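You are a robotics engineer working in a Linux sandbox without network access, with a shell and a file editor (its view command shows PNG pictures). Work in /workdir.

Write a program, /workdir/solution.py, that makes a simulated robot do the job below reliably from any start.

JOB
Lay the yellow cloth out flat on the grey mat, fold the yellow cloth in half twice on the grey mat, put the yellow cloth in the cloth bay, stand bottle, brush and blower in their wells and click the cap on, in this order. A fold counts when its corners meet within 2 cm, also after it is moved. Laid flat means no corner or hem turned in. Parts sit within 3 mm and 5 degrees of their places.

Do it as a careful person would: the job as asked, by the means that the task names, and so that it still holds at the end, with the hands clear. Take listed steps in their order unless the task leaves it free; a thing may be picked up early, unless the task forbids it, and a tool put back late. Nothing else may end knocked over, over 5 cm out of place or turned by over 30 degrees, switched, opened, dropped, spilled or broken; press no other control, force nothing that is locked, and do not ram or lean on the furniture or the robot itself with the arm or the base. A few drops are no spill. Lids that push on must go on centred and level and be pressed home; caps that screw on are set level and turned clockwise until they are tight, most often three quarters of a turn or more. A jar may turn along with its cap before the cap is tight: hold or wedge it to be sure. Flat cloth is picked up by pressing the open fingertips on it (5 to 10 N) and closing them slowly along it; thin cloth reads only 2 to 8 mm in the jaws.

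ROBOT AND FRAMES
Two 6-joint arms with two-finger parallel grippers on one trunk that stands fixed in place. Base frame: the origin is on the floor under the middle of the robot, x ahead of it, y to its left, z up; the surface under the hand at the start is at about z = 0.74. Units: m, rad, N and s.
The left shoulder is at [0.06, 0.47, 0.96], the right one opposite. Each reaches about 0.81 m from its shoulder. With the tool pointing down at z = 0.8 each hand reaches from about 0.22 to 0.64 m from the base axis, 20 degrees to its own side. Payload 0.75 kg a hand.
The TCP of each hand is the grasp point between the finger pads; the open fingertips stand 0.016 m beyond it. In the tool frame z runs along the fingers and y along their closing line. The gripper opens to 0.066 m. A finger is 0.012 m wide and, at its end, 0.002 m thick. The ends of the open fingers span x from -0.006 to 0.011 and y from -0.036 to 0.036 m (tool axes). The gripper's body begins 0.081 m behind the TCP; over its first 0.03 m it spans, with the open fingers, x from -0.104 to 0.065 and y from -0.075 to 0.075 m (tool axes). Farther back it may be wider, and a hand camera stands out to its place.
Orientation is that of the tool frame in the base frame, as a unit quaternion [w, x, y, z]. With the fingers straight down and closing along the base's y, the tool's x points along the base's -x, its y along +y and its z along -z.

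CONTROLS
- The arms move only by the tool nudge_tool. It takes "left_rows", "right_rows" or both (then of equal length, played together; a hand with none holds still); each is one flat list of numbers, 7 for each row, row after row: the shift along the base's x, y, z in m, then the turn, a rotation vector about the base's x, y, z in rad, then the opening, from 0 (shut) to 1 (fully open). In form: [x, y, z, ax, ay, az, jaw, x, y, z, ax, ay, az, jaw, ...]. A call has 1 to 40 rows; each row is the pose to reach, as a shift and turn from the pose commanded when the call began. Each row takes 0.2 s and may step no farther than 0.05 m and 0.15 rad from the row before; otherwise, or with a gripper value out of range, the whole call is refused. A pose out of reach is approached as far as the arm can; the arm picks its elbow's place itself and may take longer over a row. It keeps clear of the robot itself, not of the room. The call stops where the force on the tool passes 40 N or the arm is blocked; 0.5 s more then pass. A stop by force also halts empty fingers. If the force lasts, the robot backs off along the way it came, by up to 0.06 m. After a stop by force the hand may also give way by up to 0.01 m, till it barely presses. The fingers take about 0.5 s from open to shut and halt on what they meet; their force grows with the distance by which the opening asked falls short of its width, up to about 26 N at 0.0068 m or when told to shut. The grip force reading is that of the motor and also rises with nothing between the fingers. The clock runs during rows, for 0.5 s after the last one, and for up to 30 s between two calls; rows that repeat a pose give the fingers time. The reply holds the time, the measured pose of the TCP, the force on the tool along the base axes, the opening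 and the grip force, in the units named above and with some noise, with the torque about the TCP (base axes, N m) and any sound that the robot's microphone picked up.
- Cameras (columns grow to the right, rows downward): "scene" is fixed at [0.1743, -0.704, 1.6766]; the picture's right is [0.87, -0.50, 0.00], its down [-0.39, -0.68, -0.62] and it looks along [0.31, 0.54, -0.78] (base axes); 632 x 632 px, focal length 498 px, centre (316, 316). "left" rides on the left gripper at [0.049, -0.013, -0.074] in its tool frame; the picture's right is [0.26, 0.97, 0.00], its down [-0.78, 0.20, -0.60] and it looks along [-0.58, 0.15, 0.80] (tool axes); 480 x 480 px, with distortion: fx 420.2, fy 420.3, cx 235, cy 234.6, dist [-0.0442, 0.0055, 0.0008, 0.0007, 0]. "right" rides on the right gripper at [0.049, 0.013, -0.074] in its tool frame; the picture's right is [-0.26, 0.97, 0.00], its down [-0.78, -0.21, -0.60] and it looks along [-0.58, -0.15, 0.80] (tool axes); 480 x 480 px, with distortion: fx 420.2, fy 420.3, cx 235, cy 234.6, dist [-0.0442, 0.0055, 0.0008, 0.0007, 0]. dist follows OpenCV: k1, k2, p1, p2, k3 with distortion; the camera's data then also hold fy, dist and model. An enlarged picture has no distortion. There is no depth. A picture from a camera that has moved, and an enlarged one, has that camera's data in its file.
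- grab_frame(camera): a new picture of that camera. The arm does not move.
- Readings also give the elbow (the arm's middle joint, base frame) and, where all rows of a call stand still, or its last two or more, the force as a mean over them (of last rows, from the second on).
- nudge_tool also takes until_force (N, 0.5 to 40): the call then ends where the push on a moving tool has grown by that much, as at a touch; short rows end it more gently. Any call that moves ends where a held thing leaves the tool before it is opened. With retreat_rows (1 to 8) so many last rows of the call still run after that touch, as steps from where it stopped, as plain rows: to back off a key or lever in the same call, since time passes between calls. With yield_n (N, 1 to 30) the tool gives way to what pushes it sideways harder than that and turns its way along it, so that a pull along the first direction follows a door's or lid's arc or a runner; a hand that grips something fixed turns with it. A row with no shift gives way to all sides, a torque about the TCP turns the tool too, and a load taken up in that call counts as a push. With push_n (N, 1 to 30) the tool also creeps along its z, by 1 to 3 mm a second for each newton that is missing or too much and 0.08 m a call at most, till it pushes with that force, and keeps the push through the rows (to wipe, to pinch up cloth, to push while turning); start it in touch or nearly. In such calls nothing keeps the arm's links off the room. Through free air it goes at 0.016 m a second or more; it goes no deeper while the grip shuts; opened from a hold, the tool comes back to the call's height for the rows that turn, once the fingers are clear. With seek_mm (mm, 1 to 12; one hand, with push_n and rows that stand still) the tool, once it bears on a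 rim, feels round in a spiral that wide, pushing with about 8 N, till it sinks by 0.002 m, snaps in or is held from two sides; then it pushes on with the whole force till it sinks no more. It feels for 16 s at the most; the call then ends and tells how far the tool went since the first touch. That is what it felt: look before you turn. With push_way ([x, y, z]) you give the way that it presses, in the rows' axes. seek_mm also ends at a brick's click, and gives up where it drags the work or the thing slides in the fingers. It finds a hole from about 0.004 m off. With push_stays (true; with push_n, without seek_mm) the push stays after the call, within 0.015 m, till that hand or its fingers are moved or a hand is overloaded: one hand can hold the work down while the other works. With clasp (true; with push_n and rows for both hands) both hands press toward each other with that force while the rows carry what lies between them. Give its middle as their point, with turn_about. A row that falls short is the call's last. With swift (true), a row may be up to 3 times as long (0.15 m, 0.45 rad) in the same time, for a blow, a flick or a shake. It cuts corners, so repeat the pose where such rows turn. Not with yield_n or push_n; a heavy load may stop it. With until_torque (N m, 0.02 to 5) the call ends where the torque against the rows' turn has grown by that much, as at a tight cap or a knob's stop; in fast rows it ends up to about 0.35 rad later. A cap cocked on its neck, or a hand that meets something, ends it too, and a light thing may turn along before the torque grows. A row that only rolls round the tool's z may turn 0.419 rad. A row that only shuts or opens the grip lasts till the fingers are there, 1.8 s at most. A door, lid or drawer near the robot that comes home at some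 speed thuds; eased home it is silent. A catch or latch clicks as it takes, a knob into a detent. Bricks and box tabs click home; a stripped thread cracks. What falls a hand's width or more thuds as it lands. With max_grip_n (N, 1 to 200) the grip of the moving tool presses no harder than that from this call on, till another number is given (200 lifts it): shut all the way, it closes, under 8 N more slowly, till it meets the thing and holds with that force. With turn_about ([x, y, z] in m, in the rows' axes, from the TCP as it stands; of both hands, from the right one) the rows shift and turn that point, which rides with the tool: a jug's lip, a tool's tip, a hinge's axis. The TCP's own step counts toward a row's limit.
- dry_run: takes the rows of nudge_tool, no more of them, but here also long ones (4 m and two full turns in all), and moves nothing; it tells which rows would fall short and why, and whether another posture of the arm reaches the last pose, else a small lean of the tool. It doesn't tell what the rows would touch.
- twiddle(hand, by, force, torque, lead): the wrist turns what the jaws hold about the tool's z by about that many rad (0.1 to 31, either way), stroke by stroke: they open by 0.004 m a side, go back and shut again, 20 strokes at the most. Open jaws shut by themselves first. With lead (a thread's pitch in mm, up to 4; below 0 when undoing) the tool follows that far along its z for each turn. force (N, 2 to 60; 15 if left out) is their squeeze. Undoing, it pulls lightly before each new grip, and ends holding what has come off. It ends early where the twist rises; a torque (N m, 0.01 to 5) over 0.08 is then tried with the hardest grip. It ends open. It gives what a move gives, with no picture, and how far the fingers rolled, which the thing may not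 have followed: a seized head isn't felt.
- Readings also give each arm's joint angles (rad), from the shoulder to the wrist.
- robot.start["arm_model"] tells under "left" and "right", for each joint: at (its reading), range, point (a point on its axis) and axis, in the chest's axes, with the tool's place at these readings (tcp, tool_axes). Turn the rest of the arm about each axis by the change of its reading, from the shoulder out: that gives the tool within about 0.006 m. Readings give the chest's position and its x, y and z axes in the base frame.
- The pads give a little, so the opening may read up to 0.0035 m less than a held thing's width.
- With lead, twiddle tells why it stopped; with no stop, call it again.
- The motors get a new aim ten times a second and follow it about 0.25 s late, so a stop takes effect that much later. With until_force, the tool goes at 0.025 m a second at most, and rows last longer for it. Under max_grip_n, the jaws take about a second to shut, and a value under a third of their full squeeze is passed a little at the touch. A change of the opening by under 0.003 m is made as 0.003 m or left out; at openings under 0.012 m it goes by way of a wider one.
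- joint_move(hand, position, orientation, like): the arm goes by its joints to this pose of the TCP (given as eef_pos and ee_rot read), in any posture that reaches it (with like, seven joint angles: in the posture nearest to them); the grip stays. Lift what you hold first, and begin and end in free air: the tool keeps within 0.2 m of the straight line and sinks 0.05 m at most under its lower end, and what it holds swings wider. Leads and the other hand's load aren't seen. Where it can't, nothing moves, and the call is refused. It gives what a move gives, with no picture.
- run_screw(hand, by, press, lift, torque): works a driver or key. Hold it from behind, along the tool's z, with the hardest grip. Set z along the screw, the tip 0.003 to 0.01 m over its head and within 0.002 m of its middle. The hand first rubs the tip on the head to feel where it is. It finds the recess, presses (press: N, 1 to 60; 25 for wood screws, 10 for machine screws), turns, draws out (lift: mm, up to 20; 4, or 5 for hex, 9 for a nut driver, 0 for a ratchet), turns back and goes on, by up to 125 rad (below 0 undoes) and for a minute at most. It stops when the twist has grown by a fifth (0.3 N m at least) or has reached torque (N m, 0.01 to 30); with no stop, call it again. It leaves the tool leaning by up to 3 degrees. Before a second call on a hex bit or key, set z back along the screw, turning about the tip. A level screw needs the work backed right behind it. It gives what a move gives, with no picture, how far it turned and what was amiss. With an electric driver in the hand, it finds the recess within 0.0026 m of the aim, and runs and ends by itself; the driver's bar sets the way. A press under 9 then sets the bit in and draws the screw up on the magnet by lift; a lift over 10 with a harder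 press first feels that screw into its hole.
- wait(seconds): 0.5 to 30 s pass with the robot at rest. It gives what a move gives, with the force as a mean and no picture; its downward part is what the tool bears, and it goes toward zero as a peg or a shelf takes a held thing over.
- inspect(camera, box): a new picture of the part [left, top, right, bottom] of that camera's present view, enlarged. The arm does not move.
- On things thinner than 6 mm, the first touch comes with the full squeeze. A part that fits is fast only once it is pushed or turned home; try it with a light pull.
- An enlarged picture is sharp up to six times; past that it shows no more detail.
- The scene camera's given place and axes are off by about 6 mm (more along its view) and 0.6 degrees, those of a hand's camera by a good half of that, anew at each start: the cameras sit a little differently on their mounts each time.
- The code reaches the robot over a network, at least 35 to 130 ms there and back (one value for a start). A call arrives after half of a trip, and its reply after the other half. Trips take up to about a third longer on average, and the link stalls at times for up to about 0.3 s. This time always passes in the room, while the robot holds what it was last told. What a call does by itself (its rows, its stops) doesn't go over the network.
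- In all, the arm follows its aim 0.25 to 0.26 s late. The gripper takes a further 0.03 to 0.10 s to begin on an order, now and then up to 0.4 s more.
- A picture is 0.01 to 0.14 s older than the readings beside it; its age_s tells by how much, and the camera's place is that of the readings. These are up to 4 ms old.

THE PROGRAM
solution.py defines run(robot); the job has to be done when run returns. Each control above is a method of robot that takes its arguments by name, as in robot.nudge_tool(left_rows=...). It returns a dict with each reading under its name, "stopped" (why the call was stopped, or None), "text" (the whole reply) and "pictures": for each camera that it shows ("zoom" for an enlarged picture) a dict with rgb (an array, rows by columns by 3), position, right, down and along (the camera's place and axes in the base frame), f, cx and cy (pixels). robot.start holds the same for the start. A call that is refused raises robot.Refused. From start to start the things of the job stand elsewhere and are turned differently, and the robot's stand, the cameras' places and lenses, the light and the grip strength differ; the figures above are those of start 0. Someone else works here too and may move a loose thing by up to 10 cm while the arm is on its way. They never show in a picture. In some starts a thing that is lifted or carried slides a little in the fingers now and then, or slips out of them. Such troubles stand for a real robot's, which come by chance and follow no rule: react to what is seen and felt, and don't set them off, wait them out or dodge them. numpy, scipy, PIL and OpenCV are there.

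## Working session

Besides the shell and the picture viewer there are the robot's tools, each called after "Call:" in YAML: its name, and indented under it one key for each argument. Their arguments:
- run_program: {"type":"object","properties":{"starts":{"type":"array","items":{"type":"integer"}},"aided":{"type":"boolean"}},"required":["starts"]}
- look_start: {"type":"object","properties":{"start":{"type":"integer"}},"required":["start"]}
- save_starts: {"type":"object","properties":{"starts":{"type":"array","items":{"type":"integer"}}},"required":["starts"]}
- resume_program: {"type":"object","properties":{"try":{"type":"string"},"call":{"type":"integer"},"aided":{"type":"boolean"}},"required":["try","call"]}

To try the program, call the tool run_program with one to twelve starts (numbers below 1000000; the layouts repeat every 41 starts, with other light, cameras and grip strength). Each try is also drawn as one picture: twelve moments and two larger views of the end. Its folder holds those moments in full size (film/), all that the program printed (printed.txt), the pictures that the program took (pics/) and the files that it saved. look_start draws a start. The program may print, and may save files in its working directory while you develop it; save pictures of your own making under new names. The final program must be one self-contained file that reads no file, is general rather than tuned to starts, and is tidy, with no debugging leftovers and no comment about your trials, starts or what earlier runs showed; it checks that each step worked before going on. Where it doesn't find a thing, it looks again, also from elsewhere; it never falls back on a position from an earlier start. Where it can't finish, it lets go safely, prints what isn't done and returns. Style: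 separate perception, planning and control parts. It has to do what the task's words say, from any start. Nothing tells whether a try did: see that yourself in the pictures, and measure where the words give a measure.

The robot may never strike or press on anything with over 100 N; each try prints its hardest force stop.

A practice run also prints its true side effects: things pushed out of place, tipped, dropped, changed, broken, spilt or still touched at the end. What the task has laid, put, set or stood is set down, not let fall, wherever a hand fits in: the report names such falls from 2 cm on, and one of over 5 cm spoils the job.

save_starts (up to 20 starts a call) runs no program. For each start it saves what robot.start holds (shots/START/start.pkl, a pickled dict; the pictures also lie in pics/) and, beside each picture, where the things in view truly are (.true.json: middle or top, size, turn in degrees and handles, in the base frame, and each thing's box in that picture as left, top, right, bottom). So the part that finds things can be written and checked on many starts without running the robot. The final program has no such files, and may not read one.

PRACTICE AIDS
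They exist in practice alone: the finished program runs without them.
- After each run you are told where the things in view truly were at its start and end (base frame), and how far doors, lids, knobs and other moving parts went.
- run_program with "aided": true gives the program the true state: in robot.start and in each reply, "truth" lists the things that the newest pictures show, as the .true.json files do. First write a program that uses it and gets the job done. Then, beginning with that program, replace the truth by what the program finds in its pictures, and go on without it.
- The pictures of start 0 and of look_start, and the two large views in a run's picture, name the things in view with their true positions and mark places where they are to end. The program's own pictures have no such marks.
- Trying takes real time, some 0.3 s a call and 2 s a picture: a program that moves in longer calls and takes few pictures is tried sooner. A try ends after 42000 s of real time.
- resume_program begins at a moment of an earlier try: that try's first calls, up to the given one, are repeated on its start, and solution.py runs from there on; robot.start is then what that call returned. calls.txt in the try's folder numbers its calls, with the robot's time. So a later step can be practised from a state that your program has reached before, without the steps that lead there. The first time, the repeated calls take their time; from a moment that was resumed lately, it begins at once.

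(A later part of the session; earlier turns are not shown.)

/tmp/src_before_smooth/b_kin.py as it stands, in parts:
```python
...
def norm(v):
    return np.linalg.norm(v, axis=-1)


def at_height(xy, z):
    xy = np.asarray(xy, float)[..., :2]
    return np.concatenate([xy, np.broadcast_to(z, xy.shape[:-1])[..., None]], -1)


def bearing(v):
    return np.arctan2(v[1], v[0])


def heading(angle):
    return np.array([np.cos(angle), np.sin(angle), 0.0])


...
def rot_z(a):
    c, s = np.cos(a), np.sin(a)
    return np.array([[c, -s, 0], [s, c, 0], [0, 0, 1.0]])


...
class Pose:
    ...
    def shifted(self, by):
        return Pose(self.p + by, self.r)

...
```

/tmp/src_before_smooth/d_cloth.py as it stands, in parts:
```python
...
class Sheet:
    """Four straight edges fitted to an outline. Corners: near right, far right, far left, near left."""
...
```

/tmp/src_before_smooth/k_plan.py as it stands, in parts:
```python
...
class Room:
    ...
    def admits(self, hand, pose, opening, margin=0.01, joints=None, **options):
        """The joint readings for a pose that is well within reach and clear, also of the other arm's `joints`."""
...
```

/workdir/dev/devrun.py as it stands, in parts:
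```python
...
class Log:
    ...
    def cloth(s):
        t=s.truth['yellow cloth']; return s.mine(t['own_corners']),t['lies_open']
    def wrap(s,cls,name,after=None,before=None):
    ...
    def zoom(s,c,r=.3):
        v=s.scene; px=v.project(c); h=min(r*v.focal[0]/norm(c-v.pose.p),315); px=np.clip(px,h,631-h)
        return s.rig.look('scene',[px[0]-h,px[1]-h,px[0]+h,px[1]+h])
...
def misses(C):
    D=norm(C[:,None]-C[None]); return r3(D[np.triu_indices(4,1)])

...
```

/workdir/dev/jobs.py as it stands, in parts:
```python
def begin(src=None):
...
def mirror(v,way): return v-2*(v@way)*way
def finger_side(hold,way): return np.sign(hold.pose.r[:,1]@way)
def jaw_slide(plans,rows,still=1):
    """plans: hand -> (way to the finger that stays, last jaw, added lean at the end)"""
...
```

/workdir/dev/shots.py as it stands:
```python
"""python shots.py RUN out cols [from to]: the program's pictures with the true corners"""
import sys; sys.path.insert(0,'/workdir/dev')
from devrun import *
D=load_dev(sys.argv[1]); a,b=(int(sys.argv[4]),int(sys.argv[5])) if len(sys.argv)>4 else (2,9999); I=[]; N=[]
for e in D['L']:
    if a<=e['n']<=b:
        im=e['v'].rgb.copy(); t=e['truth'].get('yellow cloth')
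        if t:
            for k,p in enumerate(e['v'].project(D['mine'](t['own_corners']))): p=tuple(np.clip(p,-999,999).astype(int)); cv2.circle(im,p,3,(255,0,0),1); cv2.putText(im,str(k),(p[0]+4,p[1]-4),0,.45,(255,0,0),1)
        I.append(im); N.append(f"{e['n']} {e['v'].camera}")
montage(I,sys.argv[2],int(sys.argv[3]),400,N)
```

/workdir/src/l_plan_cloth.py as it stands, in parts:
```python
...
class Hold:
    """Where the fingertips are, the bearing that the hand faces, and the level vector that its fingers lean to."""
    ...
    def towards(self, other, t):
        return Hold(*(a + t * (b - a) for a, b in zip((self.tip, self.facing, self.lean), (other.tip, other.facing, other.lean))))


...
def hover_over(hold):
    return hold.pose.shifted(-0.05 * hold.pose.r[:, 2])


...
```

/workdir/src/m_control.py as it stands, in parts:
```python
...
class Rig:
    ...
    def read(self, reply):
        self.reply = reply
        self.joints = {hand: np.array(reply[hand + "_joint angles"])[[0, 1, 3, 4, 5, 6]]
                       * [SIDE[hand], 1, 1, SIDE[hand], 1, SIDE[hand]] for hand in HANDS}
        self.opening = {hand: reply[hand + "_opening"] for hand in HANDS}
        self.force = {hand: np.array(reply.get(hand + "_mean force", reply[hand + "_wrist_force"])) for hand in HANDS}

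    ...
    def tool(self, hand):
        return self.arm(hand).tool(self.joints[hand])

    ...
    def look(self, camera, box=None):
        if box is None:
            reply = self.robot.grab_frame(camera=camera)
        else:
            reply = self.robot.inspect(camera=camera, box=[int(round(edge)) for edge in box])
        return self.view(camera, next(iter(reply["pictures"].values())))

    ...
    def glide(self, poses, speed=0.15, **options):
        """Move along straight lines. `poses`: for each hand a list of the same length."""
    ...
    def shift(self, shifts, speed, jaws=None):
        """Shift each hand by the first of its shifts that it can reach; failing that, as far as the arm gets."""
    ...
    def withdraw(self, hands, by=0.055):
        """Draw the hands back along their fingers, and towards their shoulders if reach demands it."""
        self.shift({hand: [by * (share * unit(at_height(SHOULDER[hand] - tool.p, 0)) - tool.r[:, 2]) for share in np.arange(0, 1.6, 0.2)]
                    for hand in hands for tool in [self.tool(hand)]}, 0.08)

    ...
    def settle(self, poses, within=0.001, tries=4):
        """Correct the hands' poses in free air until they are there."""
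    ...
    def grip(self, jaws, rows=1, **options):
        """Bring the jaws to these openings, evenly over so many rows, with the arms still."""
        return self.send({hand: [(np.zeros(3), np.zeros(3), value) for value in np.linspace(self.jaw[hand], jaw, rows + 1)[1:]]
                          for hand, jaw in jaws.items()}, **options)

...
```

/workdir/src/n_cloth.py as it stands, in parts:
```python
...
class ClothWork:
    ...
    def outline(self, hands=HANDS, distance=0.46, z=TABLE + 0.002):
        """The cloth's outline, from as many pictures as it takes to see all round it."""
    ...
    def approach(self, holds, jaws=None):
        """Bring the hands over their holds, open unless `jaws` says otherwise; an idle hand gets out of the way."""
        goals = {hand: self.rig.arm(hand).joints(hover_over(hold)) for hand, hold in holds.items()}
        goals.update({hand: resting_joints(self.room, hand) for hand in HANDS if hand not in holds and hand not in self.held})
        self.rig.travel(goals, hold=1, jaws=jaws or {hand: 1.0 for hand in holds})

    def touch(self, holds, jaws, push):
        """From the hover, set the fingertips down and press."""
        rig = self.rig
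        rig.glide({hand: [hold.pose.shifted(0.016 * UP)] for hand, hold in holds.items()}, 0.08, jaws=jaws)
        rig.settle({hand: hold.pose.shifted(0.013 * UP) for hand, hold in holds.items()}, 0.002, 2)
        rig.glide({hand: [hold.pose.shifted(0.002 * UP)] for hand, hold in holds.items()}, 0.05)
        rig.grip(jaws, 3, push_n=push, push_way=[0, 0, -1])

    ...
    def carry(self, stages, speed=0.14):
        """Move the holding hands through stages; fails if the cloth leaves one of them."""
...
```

```bash
cd /workdir; cat >> dev/jobs.py <<'E'
def strip_state():
    o=w.outline(distance=.38); sh=Sheet(o); K=d.cloth()[0]; far=np.argsort(-(K@sh.ahead))[:2]; near=np.argsort(K@sh.ahead)[:2]
    far=far[np.argsort(K[far,2])]; near=near[np.argsort(K[near,2])]
    def show(what):
        K=d.cloth()[0]; m=K[near].mean(0)*[1,1,0]+[0,0,TABLE]; R=np.array([sh.ahead,sh.across,UP]).T
        d.P(what,'far',r3((K[far]-m)@R),'near',r3((K[near]-m)@R),'at',r3(m[:2]),'max',max(misses(K)),[rig.opening[h] for h in HANDS])
    return sh,far,near,show
def both_look(): [rig.look(h) for h in HANDS]
def tents(points,way,inward,jaw=.6,push=7.):
    holds={}
    for h in points:
        f=bearing(inward[h])
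        holds[h]=next(x for t in np.arange(.3,.95,.05) for x in [Hold(points[h],f,t*inward[h])] if all(rig.room.admits(h,p,.04,.005) is not None for p in (x.pose,hover_over(x))))
    d.P('tent leans',[round(norm(x.lean),2) for x in holds.values()])
    w.approach(holds); w.touch(holds,{h:jaw for h in holds},push)
    jaw_slide({h:(way,0.,LEVEL) for h in holds},5,2)
    return holds
def scoop_hold(low,inward,facing,jaw,lean=.8):
    up=np.cos(lean)*inward+np.sin(lean)*UP
    return Hold(low+up*(jaw*JAW_SPAN/2+.002),facing,lean*inward)
def scoop(edges,inward,way,jaw=.35,depth=.012,push=3.,lean=.8):
    H=lambda h,by,z=0.:scoop_hold(at_height(edges[h]+by*inward[h],TABLE+z),inward[h],bearing(-way),jaw,lean)
    rig.glide({h:[H(h,-.02,.035).pose] for h in edges},.12,jaws={h:jaw for h in edges}); both_look()
    w.touch({h:H(h,-.012) for h in edges},{h:jaw for h in edges},push)
    rig.glide({h:[H(h,depth,0).at(at_height(H(h,depth).tip,rig.tip(h)[2])).pose] for h in edges},.03,push_n=push,push_way=[0,0,-1],hold=1); both_look()
    d.P(' scoop short by',[r3((H(h,depth).tip-rig.tip(h))) for h in edges])
    jaw_slide({h:(-inward[h],0.,LEVEL) for h in edges},4,2); w.held={h:0. for h in edges}; both_look()
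E
cat > queue/2_a.py <<'E'
begin(2); sh,far,near,show=strip_state(); show('start'); way=-sh.ahead; inward={'left':-sh.across,'right':sh.across}
K=d.cloth()[0]; C={'left':at_height(K[far[0]],TABLE),'right':sh.corners[1]}
tents({h:C[h]+.026*way+.008*inward[h] for h in HANDS},way,inward); show('tent'); both_look()
rig.grip({h:.6 for h in HANDS},2); rig.withdraw(HANDS,.04); show('let go'); both_look()
K=d.cloth()[0]; mv=(K[far[0]]-C['left'])@way
scoop({h:C[h]+(.026+mv/2)*way for h in HANDS},inward,way); show('scooped')
rig.shift({h:[.03*UP] for h in HANDS},.05); show('lifted'); both_look(); d.P(d.n)
E
```

```text
(no output)
```

Call:
resume_program:
  try: "036_start2"
  call: 104
  aided: true

```text
start 2: the program ran to its end; ended at 177 s after 6 calls; force stops 0; side effects: none; picture: runs/037_start2/film.png
truly, at the start (base frame, m): yellow cloth middle [0.498, 0.123, 0.76], its own corners [[0.409, 0.2, 0.75], [0.433, 0.126, 0.741], [0.521, 0.012, 0.742], [0.519, 0.205, 0.752]], 24% lying open; cloth bay top [0.473, -0.47, 0.752], turned -90.0 degrees; screen cleaner bottle middle [0.323, -0.343, 0.799], turned 158.0 degrees; red vent brush middle [0.329, -0.498, 0.79], turned -90.0 degrees; black dust blower middle [0.329, -0.565, 0.798], turned -90.0 degrees; blue spray cap middle [0.329, -0.44, 0.762], turned -90.0 degrees; cleaning board middle [0.467, -0.47, 0.744], turned -90.0 degrees; blue cleaning case middle [0.502, -0.47, 0.762], turned -90.0 degrees; white lead plug middle [0.596, -0.643, 0.752], turned 0.0 degrees
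truly, at the end (base frame, m): yellow cloth middle [0.417, -0.004, 0.744], its own corners [[0.587, 0.029, 0.741], [0.579, 0.04, 0.745], [0.274, 0.1, 0.749], [0.275, 0.09, 0.741]], 50% lying open; grey mat top [0.485, -0.12, 0.74], turned -90.0 degrees; cloth bay top [0.473, -0.47, 0.752], turned -90.0 degrees; screen cleaner bottle middle [0.323, -0.343, 0.799], turned 158.0 degrees; red vent brush middle [0.329, -0.498, 0.79], turned -90.0 degrees; black dust blower middle [0.329, -0.565, 0.798], turned -90.0 degrees; blue spray cap middle [0.329, -0.44, 0.762], turned -90.0 degrees
/workdir/queue/2_a.py 12:50:40
[176] start far [[316, -45, 1], [307, -35, 5]] near [[1, -5, 1], [-1, 5, 9]] at [281, 93] max 321 [0.0659, 0.0659]
[176] ERR [('job.py', 3), ('jobs.py', 151)] StopIteration()
real 13
```

```bash
cd /workdir; python - <<'E'
s=open('dev/jobs.py').read()
s=s.replace('''        f=bearing(inward[h])
        holds[h]=next(x for t in np.arange(.3,.95,.05) for x in [Hold(points[h],f,t*inward[h])] if''','''        holds[h]=next(x for b in (0,.15,.3,.45,.6) for f in [bearing(inward[h])-SIDE[h]*b] for t in np.arange(.3,.85,.05) for x in [Hold(points[h],f,t*heading(f))] if''')
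s=s.replace("[round(norm(x.lean),2) for x in holds.values()])\n    w.approach(holds); w.touch(holds,{h:jaw for h in holds},push)\n    jaw_slide({h:(way","[(round(norm(x.lean),2),round(x.facing,2)) for x in holds.values()])\n    w.approach(holds); w.touch(holds,{h:jaw for h in holds},push)\n    jaw_slide({h:(way")
s=s.replace('''    H=lambda h,by,z=0.:scoop_hold(at_height(edges[h]+by*inward[h],TABLE+z),inward[h],bearing(-way),jaw,lean)
''','''    def H(h,by,z=0.): return scoop_hold(at_height(edges[h]+by*inward[h],TABLE+z),rot_z(-SIDE[h]*beta[h])@inward[h],bearing(-way)-SIDE[h]*beta[h],jaw,lean)
    beta={}
    for h in edges:
        for beta[h] in (0,.1,.2,.3,.4,.5,.6):
            if all(rig.room.admits(h,H(h,by,z).pose,jaw*JAW_SPAN,0.) is not None for by,z in ((depth,0),(-.02,.035))): break
    d.P('beta',beta); w.beta=beta
''')
open('dev/jobs.py','w').write(s)
E
mv queue/2_a.py.taken queue/2_a.py
```

```text
(no output)
```

Call:
resume_program:
  try: "036_start2"
  call: 104
  aided: true

```text
start 2: the program ran to its end; ended at 218 s after 37 calls; force stops 0; side effects: screen cloth is still touched; picture: runs/038_start2/film.png
truly, at the start (base frame, m): yellow cloth middle [0.498, 0.123, 0.76], its own corners [[0.409, 0.2, 0.75], [0.433, 0.126, 0.741], [0.521, 0.012, 0.742], [0.519, 0.205, 0.752]], 24% lying open; cloth bay top [0.473, -0.47, 0.752], turned -90.0 degrees; screen cleaner bottle middle [0.323, -0.343, 0.799], turned 158.0 degrees; red vent brush middle [0.329, -0.498, 0.79], turned -90.0 degrees; black dust blower middle [0.329, -0.565, 0.798], turned -90.0 degrees; blue spray cap middle [0.329, -0.44, 0.762], turned -90.0 degrees; cleaning board middle [0.467, -0.47, 0.744], turned -90.0 degrees; blue cleaning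 case middle [0.502, -0.47, 0.762], turned -90.0 degrees; white lead plug middle [0.596, -0.643, 0.752], turned 0.0 degrees
truly, at the end (base frame, m): yellow cloth middle [0.414, -0.01, 0.745], its own corners [[0.585, 0.01, 0.742], [0.575, 0.016, 0.744], [0.279, 0.103, 0.749], [0.279, 0.094, 0.741]], 49% lying open; grey mat top [0.485, -0.12, 0.74], turned -90.0 degrees; cloth bay top [0.473, -0.47, 0.752], turned -90.0 degrees; screen cleaner bottle middle [0.323, -0.343, 0.799], turned 158.0 degrees; red vent brush middle [0.329, -0.498, 0.79], turned -90.0 degrees; black dust blower middle [0.329, -0.565, 0.798], turned -90.0 degrees; blue spray cap middle [0.329, -0.44, 0.762], turned -90.0 degrees; leaflet middle [0.814, -0.009, 0.873], turned -95.0 degrees; blue cleaning case middle [0.502, -0.47, 0.762], turned -90.0 degrees; cleaning board middle [0.467, -0.47, 0.744], turned -90.0 degrees
/workdir/queue/2_a.py 12:51:38
[176] start far [[316, -46, 1], [307, -35, 5]] near [[1, -5, 1], [-1, 5, 9]] at [281, 92] max 321 [0.0659, 0.0659]
[176] tent leans [(np.float64(0.7), np.float64(-1.18)), (np.float64(0.35), np.float64(1.51))]
[191] tent far [[290, -59, 1], [285, -58, 4]] near [[0, -4, 1], [0, 4, 9]] at [282, 94] max 298 [0.002, 0.0023]
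[204] let go far [[312, -53, 2], [299, -44, 6]] near [[1, -4, 1], [-1, 4, 9]] at [281, 94] max 318 [0.0402, 0.0394]
[204] beta {'left': 0.4, 'right': 0}
[215]  scoop short by [[-1, -1, 0], [-3, 4, -4]]
[216] scooped far [[307, -78, 1], [296, -74, 2]] near [[1, -4, 1], [-1, 4, 9]] at [285, 96] max 319 [0.0, 0.0051]
[218] lifted far [[311, -69, 2], [301, -63, 4]] near [[0, -4, 1], [0, 4, 9]] at [285, 96] max 320 [0.0, 0.0027]
[218] 37
real 237
```

```bash
cd /workdir; python dev/shots.py 038_start2 /tmp/s.png 4 6 99; grep -c . runs/038_start2/trace.txt; cut -c1-190 runs/038_start2/trace.txt | sed -n 6,14p
```

```text
21
10 186.0 {'left_rows': 2, 'right_rows': 2} ('l', [550, 14, 768], [4, -3, 3], 0.0398) ('r', [543, -103, 766], [-12, -8, 4], 0.0398) 
11 186.9 {'left_rows': 2} ('l', [547, 18, 762], [-9, 7, 4], 0.0398) ('r', [543, -103, 766], [-10, -7, 4], 0.0398) 
12 187.9 {'left_rows': 2, 'right_rows': 2} ('l', [550, 14, 759], [-13, 10, 6], 0.0398) ('r', [543, -103, 758], [-3, -2, 10], 0.0394) 
13 189.0 {'left_rows': 3, 'right_rows': 3, 'push_n': 7.0, 'push_way': [0, 0, -1]} ('l', [552, 13, 756], [-14, 10, 8], 0.0398) ('r', [543, -103, 758], [3, 1, 13], 0.039) 
14 191.0 {'left_rows': 7, 'right_rows': 7} ('l', [537, 7, 756], [16, -10, 0], 0.002) ('r', [530, -104, 758], [18, 10, -3], 0.0023) 
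17 202.5 {'left_rows': 2, 'right_rows': 2} ('l', [534, 6, 756], [9, -5, 0], 0.0402) ('r', [530, -104, 759], [-2, -1, 0], 0.0394) 
18 204.0 {'left_rows': 5, 'right_rows': 5} ('l', [522, 31, 777], [14, -11, -7], 0.0402) ('r', [522, -119, 785], [16, 10, -6], 0.0394) 
21 207.7 {'left_rows': 15, 'right_rows': 15} ('l', [554, 41, 797], [-10, 7, 4], 0.023) ('r', [545, -131, 793], [14, 6, -7], 0.0234) 
24 208.9 {'left_rows': 3, 'right_rows': 3} ('l', [554, 31, 774], [-12, 10, 5], 0.023) ('r', [545, -123, 779], [-12, -6, 5], 0.0234) 
```

View /tmp/s.png

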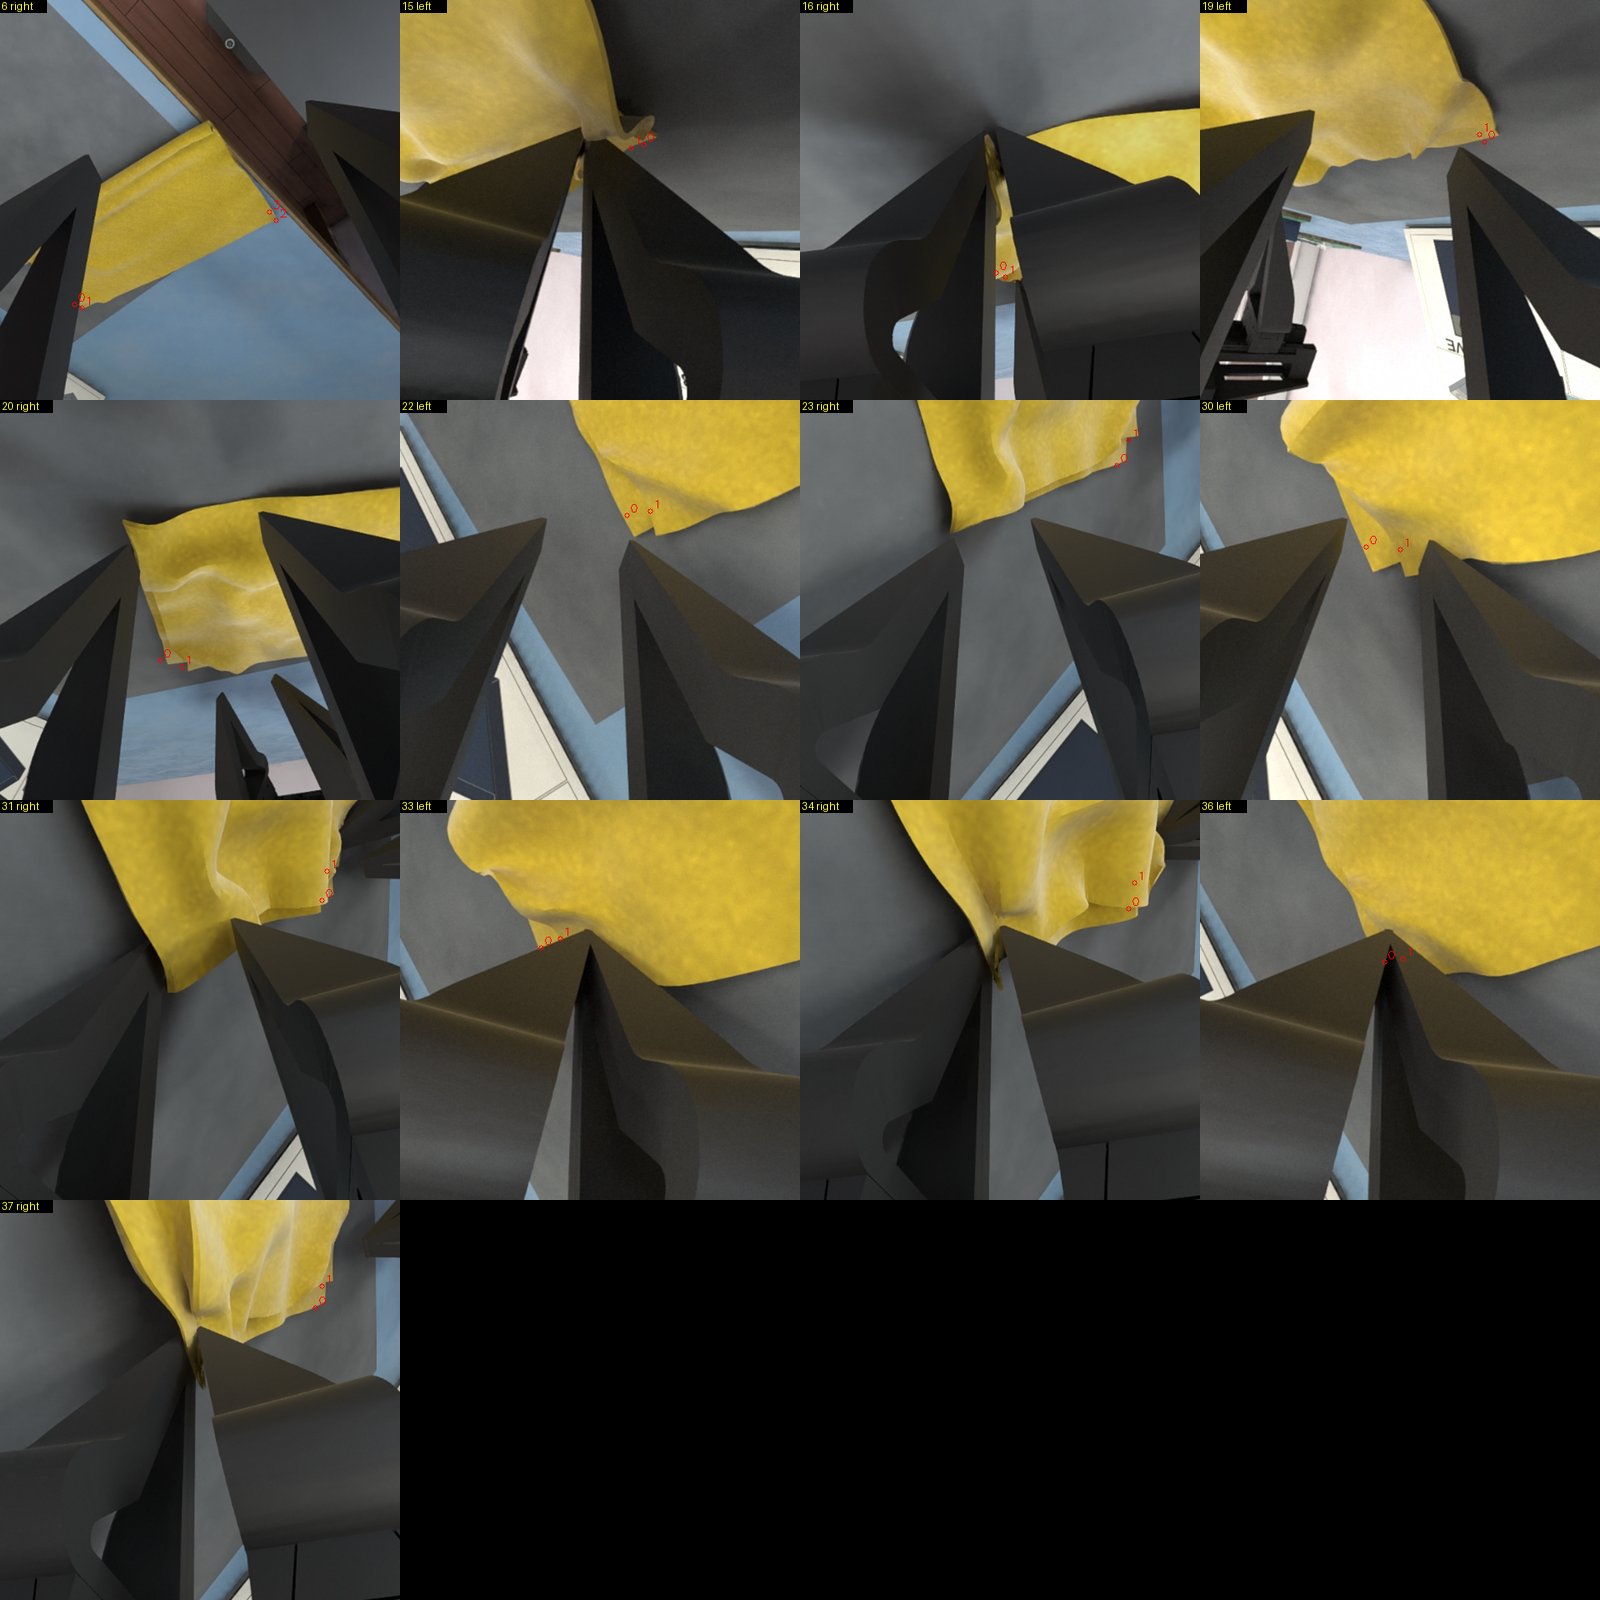

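```bash
cd /workdir; cat >> dev/jobs.py <<'E'
def rollfold(C,T,way,inward,show,width=.05,inset=.012,beyond=.006,lean=.8,lean2=.8,high=.010,push=7.,power=1.5,rows=6,apex=.45,slack=0.):
    """C: moving corners, T(): their targets now"""
    holds={}; outs={}
    for h in HANDS:
        for b in np.arange(0,.8,.1):
            f=bearing(inward[h])-SIDE[h]*b; out=rot_z(-SIDE[h]*b)@-way
            P=at_height(C[h]+inset*inward[h]+(beyond-width/2)*out,TABLE)
            x=next((x for t in np.arange(lean,.45,-.05) for x in [Hold(P,f,t*heading(f))] if all(rig.room.admits(h,p,width,.003) is not None for p in (x.pose,hover_over(x)))),None)
            if x: break
        holds[h]=x; outs[h]=out
    d.P('picks',[(round(float(norm(x.lean)),2),round(float(x.facing),2)) for x in holds.values()])
    w.approach(holds); w.touch(holds,{h:width/JAW_SPAN for h in HANDS},push)
    E={h:rig.tip(h)+finger_side(holds[h],-outs[h])*rig.opening[h]/2*rig.tool(h).r[:,1] for h in HANDS}; off={h:at_height(C[h]-E[h],0) for h in HANDS}
    jaw_slide({h:(-outs[h],0.,LEVEL) for h in HANDS},rows,2); w.held={h:0. for h in HANDS}; show('hooked')
    first=w.holds(); rig.shift({h:[.012*UP] for h in HANDS},.04); show('lifted'); both_look()
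    def ends():
        t=T(); e={}
        for h in HANDS:
            az=mirror(heading(holds[h].facing),way); f=holds[h].facing+wrap(bearing(az)-holds[h].facing)+SIDE[h]*np.pi
            e[h]=Hold(at_height(t[h]-mirror(off[h],way)+.7*high*inward[h]-slack*way,TABLE+high),f,lean2*az)
        return e
    last=ends(); stages=[]
    for a in np.linspace(0,np.pi,13)[1:-1]:
        s=.5-.5*np.sign(np.cos(a))*abs(np.cos(a))**(2/power); z=np.sin(a)**(2/power)
        stages.append({h:(lambda x,y:y.at(x.tip+(apex*z*norm(last[h].tip-first[h].tip)+.008)*UP))(first[h].towards(last[h],s),first[h].towards(last[h],a/np.pi)) for h in HANDS})
    w.carry(stages[:6],.1); show('top'); d.zoom(rig.tip('left')-.06*UP,.15); w.carry(stages[6:],.1); show('over'); both_look()
    last=ends(); w.carry([last],.05); rig.settle({h:rig.tool(h).shifted(last[h].tip-rig.tip(h)) for h in HANDS},.002,2); show('down'); d.P('  at',[r3(rig.tip(h)-last[h].tip) for h in HANDS]); both_look()
    jaw_slide({h:(-way,.6,LEVEL) for h in HANDS},4); w.held={}; show('opened'); both_look()
    rig.withdraw(HANDS,.05); show('left'); both_look()
E
cat > queue/2_a.py <<'E'
begin(2); K=d.cloth()[0]; o=w.outline(distance=.38); sh=Sheet(o)
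far=np.array([0,1]); near=np.array([3,2])
def show(what):
    K=d.cloth()[0]; m=K[near].mean(0)*[1,1,0]+[0,0,TABLE]; R=np.array([sh.ahead,sh.across,UP]).T
    d.P(what,'far',r3((K[far]-m)@R),'near',r3((K[near]-m)@R),'at',r3(m[:2]),'max',max(misses(K)),[rig.opening[h] for h in HANDS])
way=-sh.ahead; inward={'left':-sh.across,'right':sh.across}; K0=d.cloth()[0]
C={'left':at_height(K[0],TABLE),'right':sh.corners[1]}
def T():
    s=at_height(d.cloth()[0][3]-K0[3],0); return {'left':at_height(K0[3],TABLE)+s,'right':sh.corners[0]+s}
rollfold(C,T,way,inward,show)
w.middle=d.cloth()[0].mean(0)+.08*AHEAD-.08*LEFTWARD; w.outline(distance=.3)
E
```

```text
(no output)
```

Call:
resume_program:
  try: "036_start2"
  call: 104
  aided: true

```text
start 2: the program ran to its end; ended at 192 s after 16 calls; force stops 0; side effects: screen cloth is still touched; picture: runs/039_start2/film.png
truly, at the start (base frame, m): yellow cloth middle [0.498, 0.123, 0.76], its own corners [[0.409, 0.2, 0.75], [0.433, 0.126, 0.741], [0.521, 0.012, 0.742], [0.519, 0.205, 0.752]], 24% lying open; cloth bay top [0.473, -0.47, 0.752], turned -90.0 degrees; screen cleaner bottle middle [0.323, -0.343, 0.799], turned 158.0 degrees; red vent brush middle [0.329, -0.498, 0.79], turned -90.0 degrees; black dust blower middle [0.329, -0.565, 0.798], turned -90.0 degrees; blue spray cap middle [0.329, -0.44, 0.762], turned -90.0 degrees; cleaning board middle [0.467, -0.47, 0.744], turned -90.0 degrees; blue cleaning case middle [0.502, -0.47, 0.762], turned -90.0 degrees; white lead plug middle [0.596, -0.643, 0.752], turned 0.0 degrees
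truly, at the end (base frame, m): yellow cloth middle [0.419, -0.004, 0.745], its own corners [[0.551, 0.01, 0.741], [0.55, 0.019, 0.748], [0.28, 0.098, 0.749], [0.281, 0.089, 0.741]], 45% lying open; grey mat top [0.485, -0.12, 0.74], turned -90.0 degrees; cloth bay top [0.473, -0.47, 0.752], turned -90.0 degrees; screen cleaner bottle middle [0.323, -0.343, 0.799], turned 158.0 degrees; red vent brush middle [0.329, -0.498, 0.79], turned -90.0 degrees; black dust blower middle [0.329, -0.565, 0.798], turned -90.0 degrees; blue spray cap middle [0.329, -0.44, 0.762], turned -90.0 degrees; leaflet middle [0.814, -0.009, 0.873], turned -95.0 degrees; blue cleaning case middle [0.502, -0.47, 0.762], turned -90.0 degrees; cleaning board middle [0.467, -0.47, 0.744], turned -90.0 degrees
/workdir/queue/2_a.py 12:58:00
[176] picks [(0.8, -1.14), (0.8, 1.5)]
[191] hooked far [[281, -65, 1], [279, -55, 8]] near [[1, -4, 1], [-1, 4, 9]] at [287, 90] max 290 [0.0023, 0.002]
[192] lifted far [[276, -64, 1], [274, -55, 8]] near [[1, -4, 1], [-1, 4, 9]] at [287, 90] max 285 [0.0023, 0.0023]
[192] ERR [('job.py', 10), ('jobs.py', 195), ('n_cloth.py', 97), ('m_control.py', 120)] Failed('a pose is out of reach')
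real 89
```

```bash
cd /workdir; ls; ls src dev queue; wc -l src/*.py dev/*.py; ls runs | tail -5
```

```text
dev
pics
queue
runs
shots
solution.py
src
start0
dev:
__pycache__
base.py
cal_16.pkl
cal_2.pkl
cal_20.pkl
cal_24.pkl
cal_3.pkl
cal_38.pkl
cal_7.pkl
cal_9.pkl
corners.py
devrun.py
edges.py
exp.py
fits.pkl
jobs.py
lib.py
m1.png
m2.png
mock.py
montage.py
pics.py
runner.py
sheet.py
shots.py
show.py
summ.py
t_c.py
t_cal.py
t_cloth.py
t_f1.py
t_f2.py
t_find.py
t_fing.py
t_fit.py
t_geo.py
t_kin.py
t_kin2.py
t_kin3.py
t_rel.py
t_sag.py
t_sq.py
vis.py

queue:
2_a.py.taken
all.py

src:
a_head.py
b_kin.py
c_calib.py
d_cloth.py
k_plan.py
l_plan_cloth.py
m_control.py
n_cloth.py
    45 src/a_head.py
   174 src/b_kin.py
   457 src/c_calib.py
   164 src/d_cloth.py
   151 src/k_plan.py
   233 src/l_plan_cloth.py
   206 src/m_control.py
   393 src/n_cloth.py
   103 dev/base.py
    22 dev/corners.py
   116 dev/devrun.py
    92 dev/edges.py
   191 dev/exp.py
   198 dev/jobs.py
    21 dev/lib.py
    52 dev/mock.py
    16 dev/montage.py
     6 dev/pics.py
    14 dev/runner.py
    29 dev/sheet.py
    11 dev/shots.py
     5 dev/show.py
    17 dev/summ.py
    16 dev/t_c.py
    17 dev/t_cal.py
    23 dev/t_cloth.py
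    19 dev/t_f1.py
     8 dev/t_f2.py
    12 dev/t_find.py
    57 dev/t_fing.py
    20 dev/t_fit.py
    43 dev/t_geo.py
    23 dev/t_kin.py
    46 dev/t_kin2.py
    28 dev/t_kin3.py
    19 dev/t_rel.py
    23 dev/t_sag.py
    12 dev/t_sq.py
    19 dev/vis.py
  3101 total
035_start2
036_start2
037_start2
038_start2
039_start2
```

```bash
cd /workdir; cat src/a_head.py src/b_kin.py
```

```text
"""Pack the screen cleaning kit: spread and fold the cloth, stow it, stand the parts, click the cap on.

The file has five parts: the known shapes, kinematics, perception, planning, and control with the job itself.
All poses are true poses in a frame whose table top is z = TABLE; the arms' readings are mapped into it by a
calibration that the program makes from its own pictures.
"""
from copy import copy
from itertools import islice, permutations, product, tee

import cv2
import numpy as np
from scipy import ndimage
from scipy.optimize import least_squares
from scipy.spatial.transform import Rotation

HANDS = ("left", "right")
UP = np.array([0.0, 0.0, 1.0])

# ======================================================================================================
# Known shapes (m)
# ======================================================================================================
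TABLE = 0.74
BOARD_TOP = 0.748
BAY_FLOOR = 0.752
CASE_TOP = 0.776
MAT_HALF = 0.2
CLOTH_SIDE = 0.315
LEAFLET_HALF, LEAFLET_LEAN, LEAFLET_TOP = 0.21, 0.35, TABLE + 0.27
PLATFORM_FRONT, PLATFORM_TOP = 0.21, 0.835  # the robot's own platform
# In the case's frame the origin is the middle of the cloth bay and x points to the wells.
BOARD_BOX = (-0.176, 0.164, -0.13, 0.13)
CASE_BOX = (-0.102, 0.160, -0.103, 0.103)
BAY_HALF = 0.099
BLOCK_BOX = (0.099, 0.157, -0.1, 0.1)
WELLS = {"bottle": (0.128, 0.062, 0.0168), "brush": (0.128, 0.004, 0.0103), "blower": (0.128, -0.058, 0.0208)}

JAW_SPAN = 0.066
TIP = np.array([0.004, 0.0, 0.016])  # middle of the fingertips in the tool frame
# Outline of the open +y finger as its camera sees it: inner edge, tip, outer edge.
FINGER = np.array([[-0.0211, 0.0379, -0.0455], [-0.0002, 0.0323, 0.0143], [0.0094, 0.0323, 0.0143],
                   [0.0094, 0.0347, 0.0143], [0.0186, 0.0533, -0.0305]])


class Failed(Exception):
    """A step could not be done."""
# ======================================================================================================
# Geometry and kinematics
# ======================================================================================================
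SHOULDER = {"left": np.array([0.06, 0.47, 0.96]), "right": np.array([0.06, -0.47, 0.96])}
SIDE = {"left": -1.0, "right": 1.0}
UPPER_ARM = np.array([0.0595, 0.0, 0.3])
FOREARM = 0.3
WRIST_TO_TCP = 0.1997
JOINT_LOW = np.array([-2.9, -1.7, 0.33, -2.9, -1.75, -2.93])
JOINT_HIGH = np.array([2.9, 1.17, 2.95, 2.9, 2.13, 2.93])
EASY_POSTURE = np.array([0.0, 0.0, 1.5, 0.0, 1.5, 0.0])


def unit(v):
    v = np.asarray(v, float)
    return v / np.maximum(np.linalg.norm(v, axis=-1, keepdims=True), 1e-12)


def norm(v):
    return np.linalg.norm(v, axis=-1)


def at_height(xy, z):
    xy = np.asarray(xy, float)[..., :2]
    return np.concatenate([xy, np.broadcast_to(z, xy.shape[:-1])[..., None]], -1)


def bearing(v):
    return np.arctan2(v[1], v[0])


def heading(angle):
    return np.array([np.cos(angle), np.sin(angle), 0.0])


def wrap(angle, period=2 * np.pi):
    return (angle + period / 2) % period - period / 2


def rot_y(a):
    c, s = np.cos(a), np.sin(a)
    return np.array([[c, 0, s], [0, 1.0, 0], [-s, 0, c]])


def rot_z(a):
    c, s = np.cos(a), np.sin(a)
    return np.array([[c, -s, 0], [s, c, 0], [0, 0, 1.0]])


def rot_exp(v):
    return cv2.Rodrigues(np.asarray(v, float))[0]


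def rot_log(r):
    return Rotation.from_matrix(r).as_rotvec()


class Pose:
    """A place p and a turn r (columns: the frame's axes)."""

    def __init__(self, p, r):
        self.p, self.r = np.asarray(p, float), np.asarray(r, float)

    def __matmul__(self, other):
        return Pose(self.p + self.r @ other.p, self.r @ other.r)

    def __call__(self, points):
        return np.asarray(points) @ self.r.T + self.p

    def inv(self):
        return Pose(-self.p @ self.r, self.r.T)

    def shifted(self, by):
        return Pose(self.p + by, self.r)

    def towards(self, other, t):
        return Pose(self.p + t * (other.p - self.p), rot_exp(t * rot_log(other.r @ self.r.T)) @ self.r)

    def gap(self, other):
        """Distance and angle to another pose."""
        cosine = (np.trace(other.r @ self.r.T) - 1) / 2
        return norm(other.p - self.p), np.arccos(np.clip(cosine, -1, 1))


def camera_mount(hand):
    side = SIDE[hand]
    axes = np.array([[-0.256 * side, 0.9667, 0.0], [-0.7756, -0.2055 * side, -0.5968],
                     [-0.577, -0.1527 * side, 0.8024]]).T
    return Pose([0.0487, 0.0129 * side, -0.0737], Rotation.from_matrix(axes).as_matrix())


CAMERA_MOUNT = {hand: camera_mount(hand) for hand in HANDS}


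def tool_turn(facing, tilt=0.0, roll=0.0):
    """Fingers down and closing across the bearing `facing`, then tilted that way and rolled."""
    return rot_z(facing) @ rot_y(np.pi - tilt) @ rot_z(-roll)


def arm_frames(hand, q):
    """Joint axes, a point on each axis, and the tool's pose for the six joint angles q."""
    shoulder = SHOULDER[hand]
    waist = rot_z(q[0])
    upper = waist @ rot_y(q[1])
    elbow = shoulder + upper @ UPPER_ARM
    fore = upper @ rot_y(q[2])
    wrist = elbow + FOREARM * fore[:, 2]
    rolled = fore @ rot_z(q[3])
    tool = rolled @ rot_y(q[4]) @ rot_z(q[5])
    axes = np.array([UP, waist[:, 1], waist[:, 1], fore[:, 2], rolled[:, 1], tool[:, 2]])
    points = np.array([shoulder, shoulder, elbow, wrist, wrist, wrist])
    return axes, points, Pose(wrist + WRIST_TO_TCP * tool[:, 2], tool)


def forward(hand, q):
    return arm_frames(hand, q)[2]


def inverse(hand, pose, like):
    """The elbow-up joint angles for a tool pose that lie nearest to `like`, or None."""
    wrist = pose.p - WRIST_TO_TCP * pose.r[:, 2] - SHOULDER[hand]
    upper, crank = norm(UPPER_ARM), np.arctan2(UPPER_ARM[0], UPPER_ARM[2])
    cosine = (wrist @ wrist - upper ** 2 - FOREARM ** 2) / (2 * upper * FOREARM)
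    if abs(cosine) > 1:
        return None
    bend = np.arccos(cosine)
    lean = np.arctan2(np.hypot(*wrist[:2]), wrist[2]) - np.arctan2(FOREARM * np.sin(bend), upper + FOREARM * cosine)
    arm = [bearing(wrist), lean - crank, bend + crank]
    m = (rot_z(arm[0]) @ rot_y(lean + bend)).T @ pose.r
    options = [np.array(arm + [np.arctan2(s * m[1, 2], s * m[0, 2]), s * np.arccos(np.clip(m[2, 2], -1, 1)),
                               np.arctan2(s * m[2, 1], -s * m[2, 0])]) for s in (1, -1)]
    return min(options, key=lambda q: np.abs(q - like).sum())


def within_limits(q):
    return q is not None and bool(np.all(q >= JOINT_LOW) and np.all(q <= JOINT_HIGH))


def servo_lead(hand, q):
    """How far each joint's aim must lead it: the sag under gravity, and the friction's half width."""
    axes, points, tool = arm_frames(hand, q)
    shoulder, elbow, wrist = points[0], points[2], points[3]
    masses = [(0.79, shoulder + 0.68 * (elbow - shoulder), 1), (0.73, elbow + 0.62 * (wrist - elbow), 2),
              (0.82, wrist + 0.096 * tool.r[:, 2], 4)]
    load = np.zeros(6)
    for mass, centre, last in masses:
        levers = (centre - points)[:last + 1]
        load[:last + 1] += 9.81 * mass * (axes[:last + 1, 1] * levers[:, 0] - axes[:last + 1, 0] * levers[:, 1])
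    sag = -1e-3 * np.array([0, 3.1, 1.5, 10.0, 5.0, 0]) * load
    friction = 1e-3 * (np.array([2.5, 7.0, 7.0, 4.5, 5.0, 4.5]) + np.array([0, 1.6, 0, 0, 0, 0]) * np.abs(load))
    return sag, friction


class ArmModel:
    """One arm with the errors of its readings: base shift and turn, joint zeros, camera shift and turn."""
    PRIOR = np.array([0.005] * 3 + [0.008] * 3 + [0.04, 0.015, 0.015, 0.08, 0.03, 0.05] + [0.0035] * 3 + [0.004] * 3)

    def __init__(self, hand, errors):
        self.hand = hand
        turn = rot_exp(errors[3:6])
        self.base = Pose(SHOULDER[hand] + errors[:3] - turn @ SHOULDER[hand], turn)
        self.zeros = errors[6:12]
        self.mount = Pose(CAMERA_MOUNT[hand].p + errors[12:15], CAMERA_MOUNT[hand].r @ rot_exp(errors[15:18]))

    def tool(self, q):
        return self.base @ forward(self.hand, q + self.zeros)

    def true_tool(self, q, read):
        return self.tool(q) @ forward(self.hand, q).inv() @ read

    def joints(self, pose, like=EASY_POSTURE):
        """The joint readings at which the tool truly has this pose, or None if it is out of reach."""
        q = inverse(self.hand, self.base.inv() @ pose, like)
        return q - self.zeros if q is not None and within_limits(q - self.zeros) else None
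```

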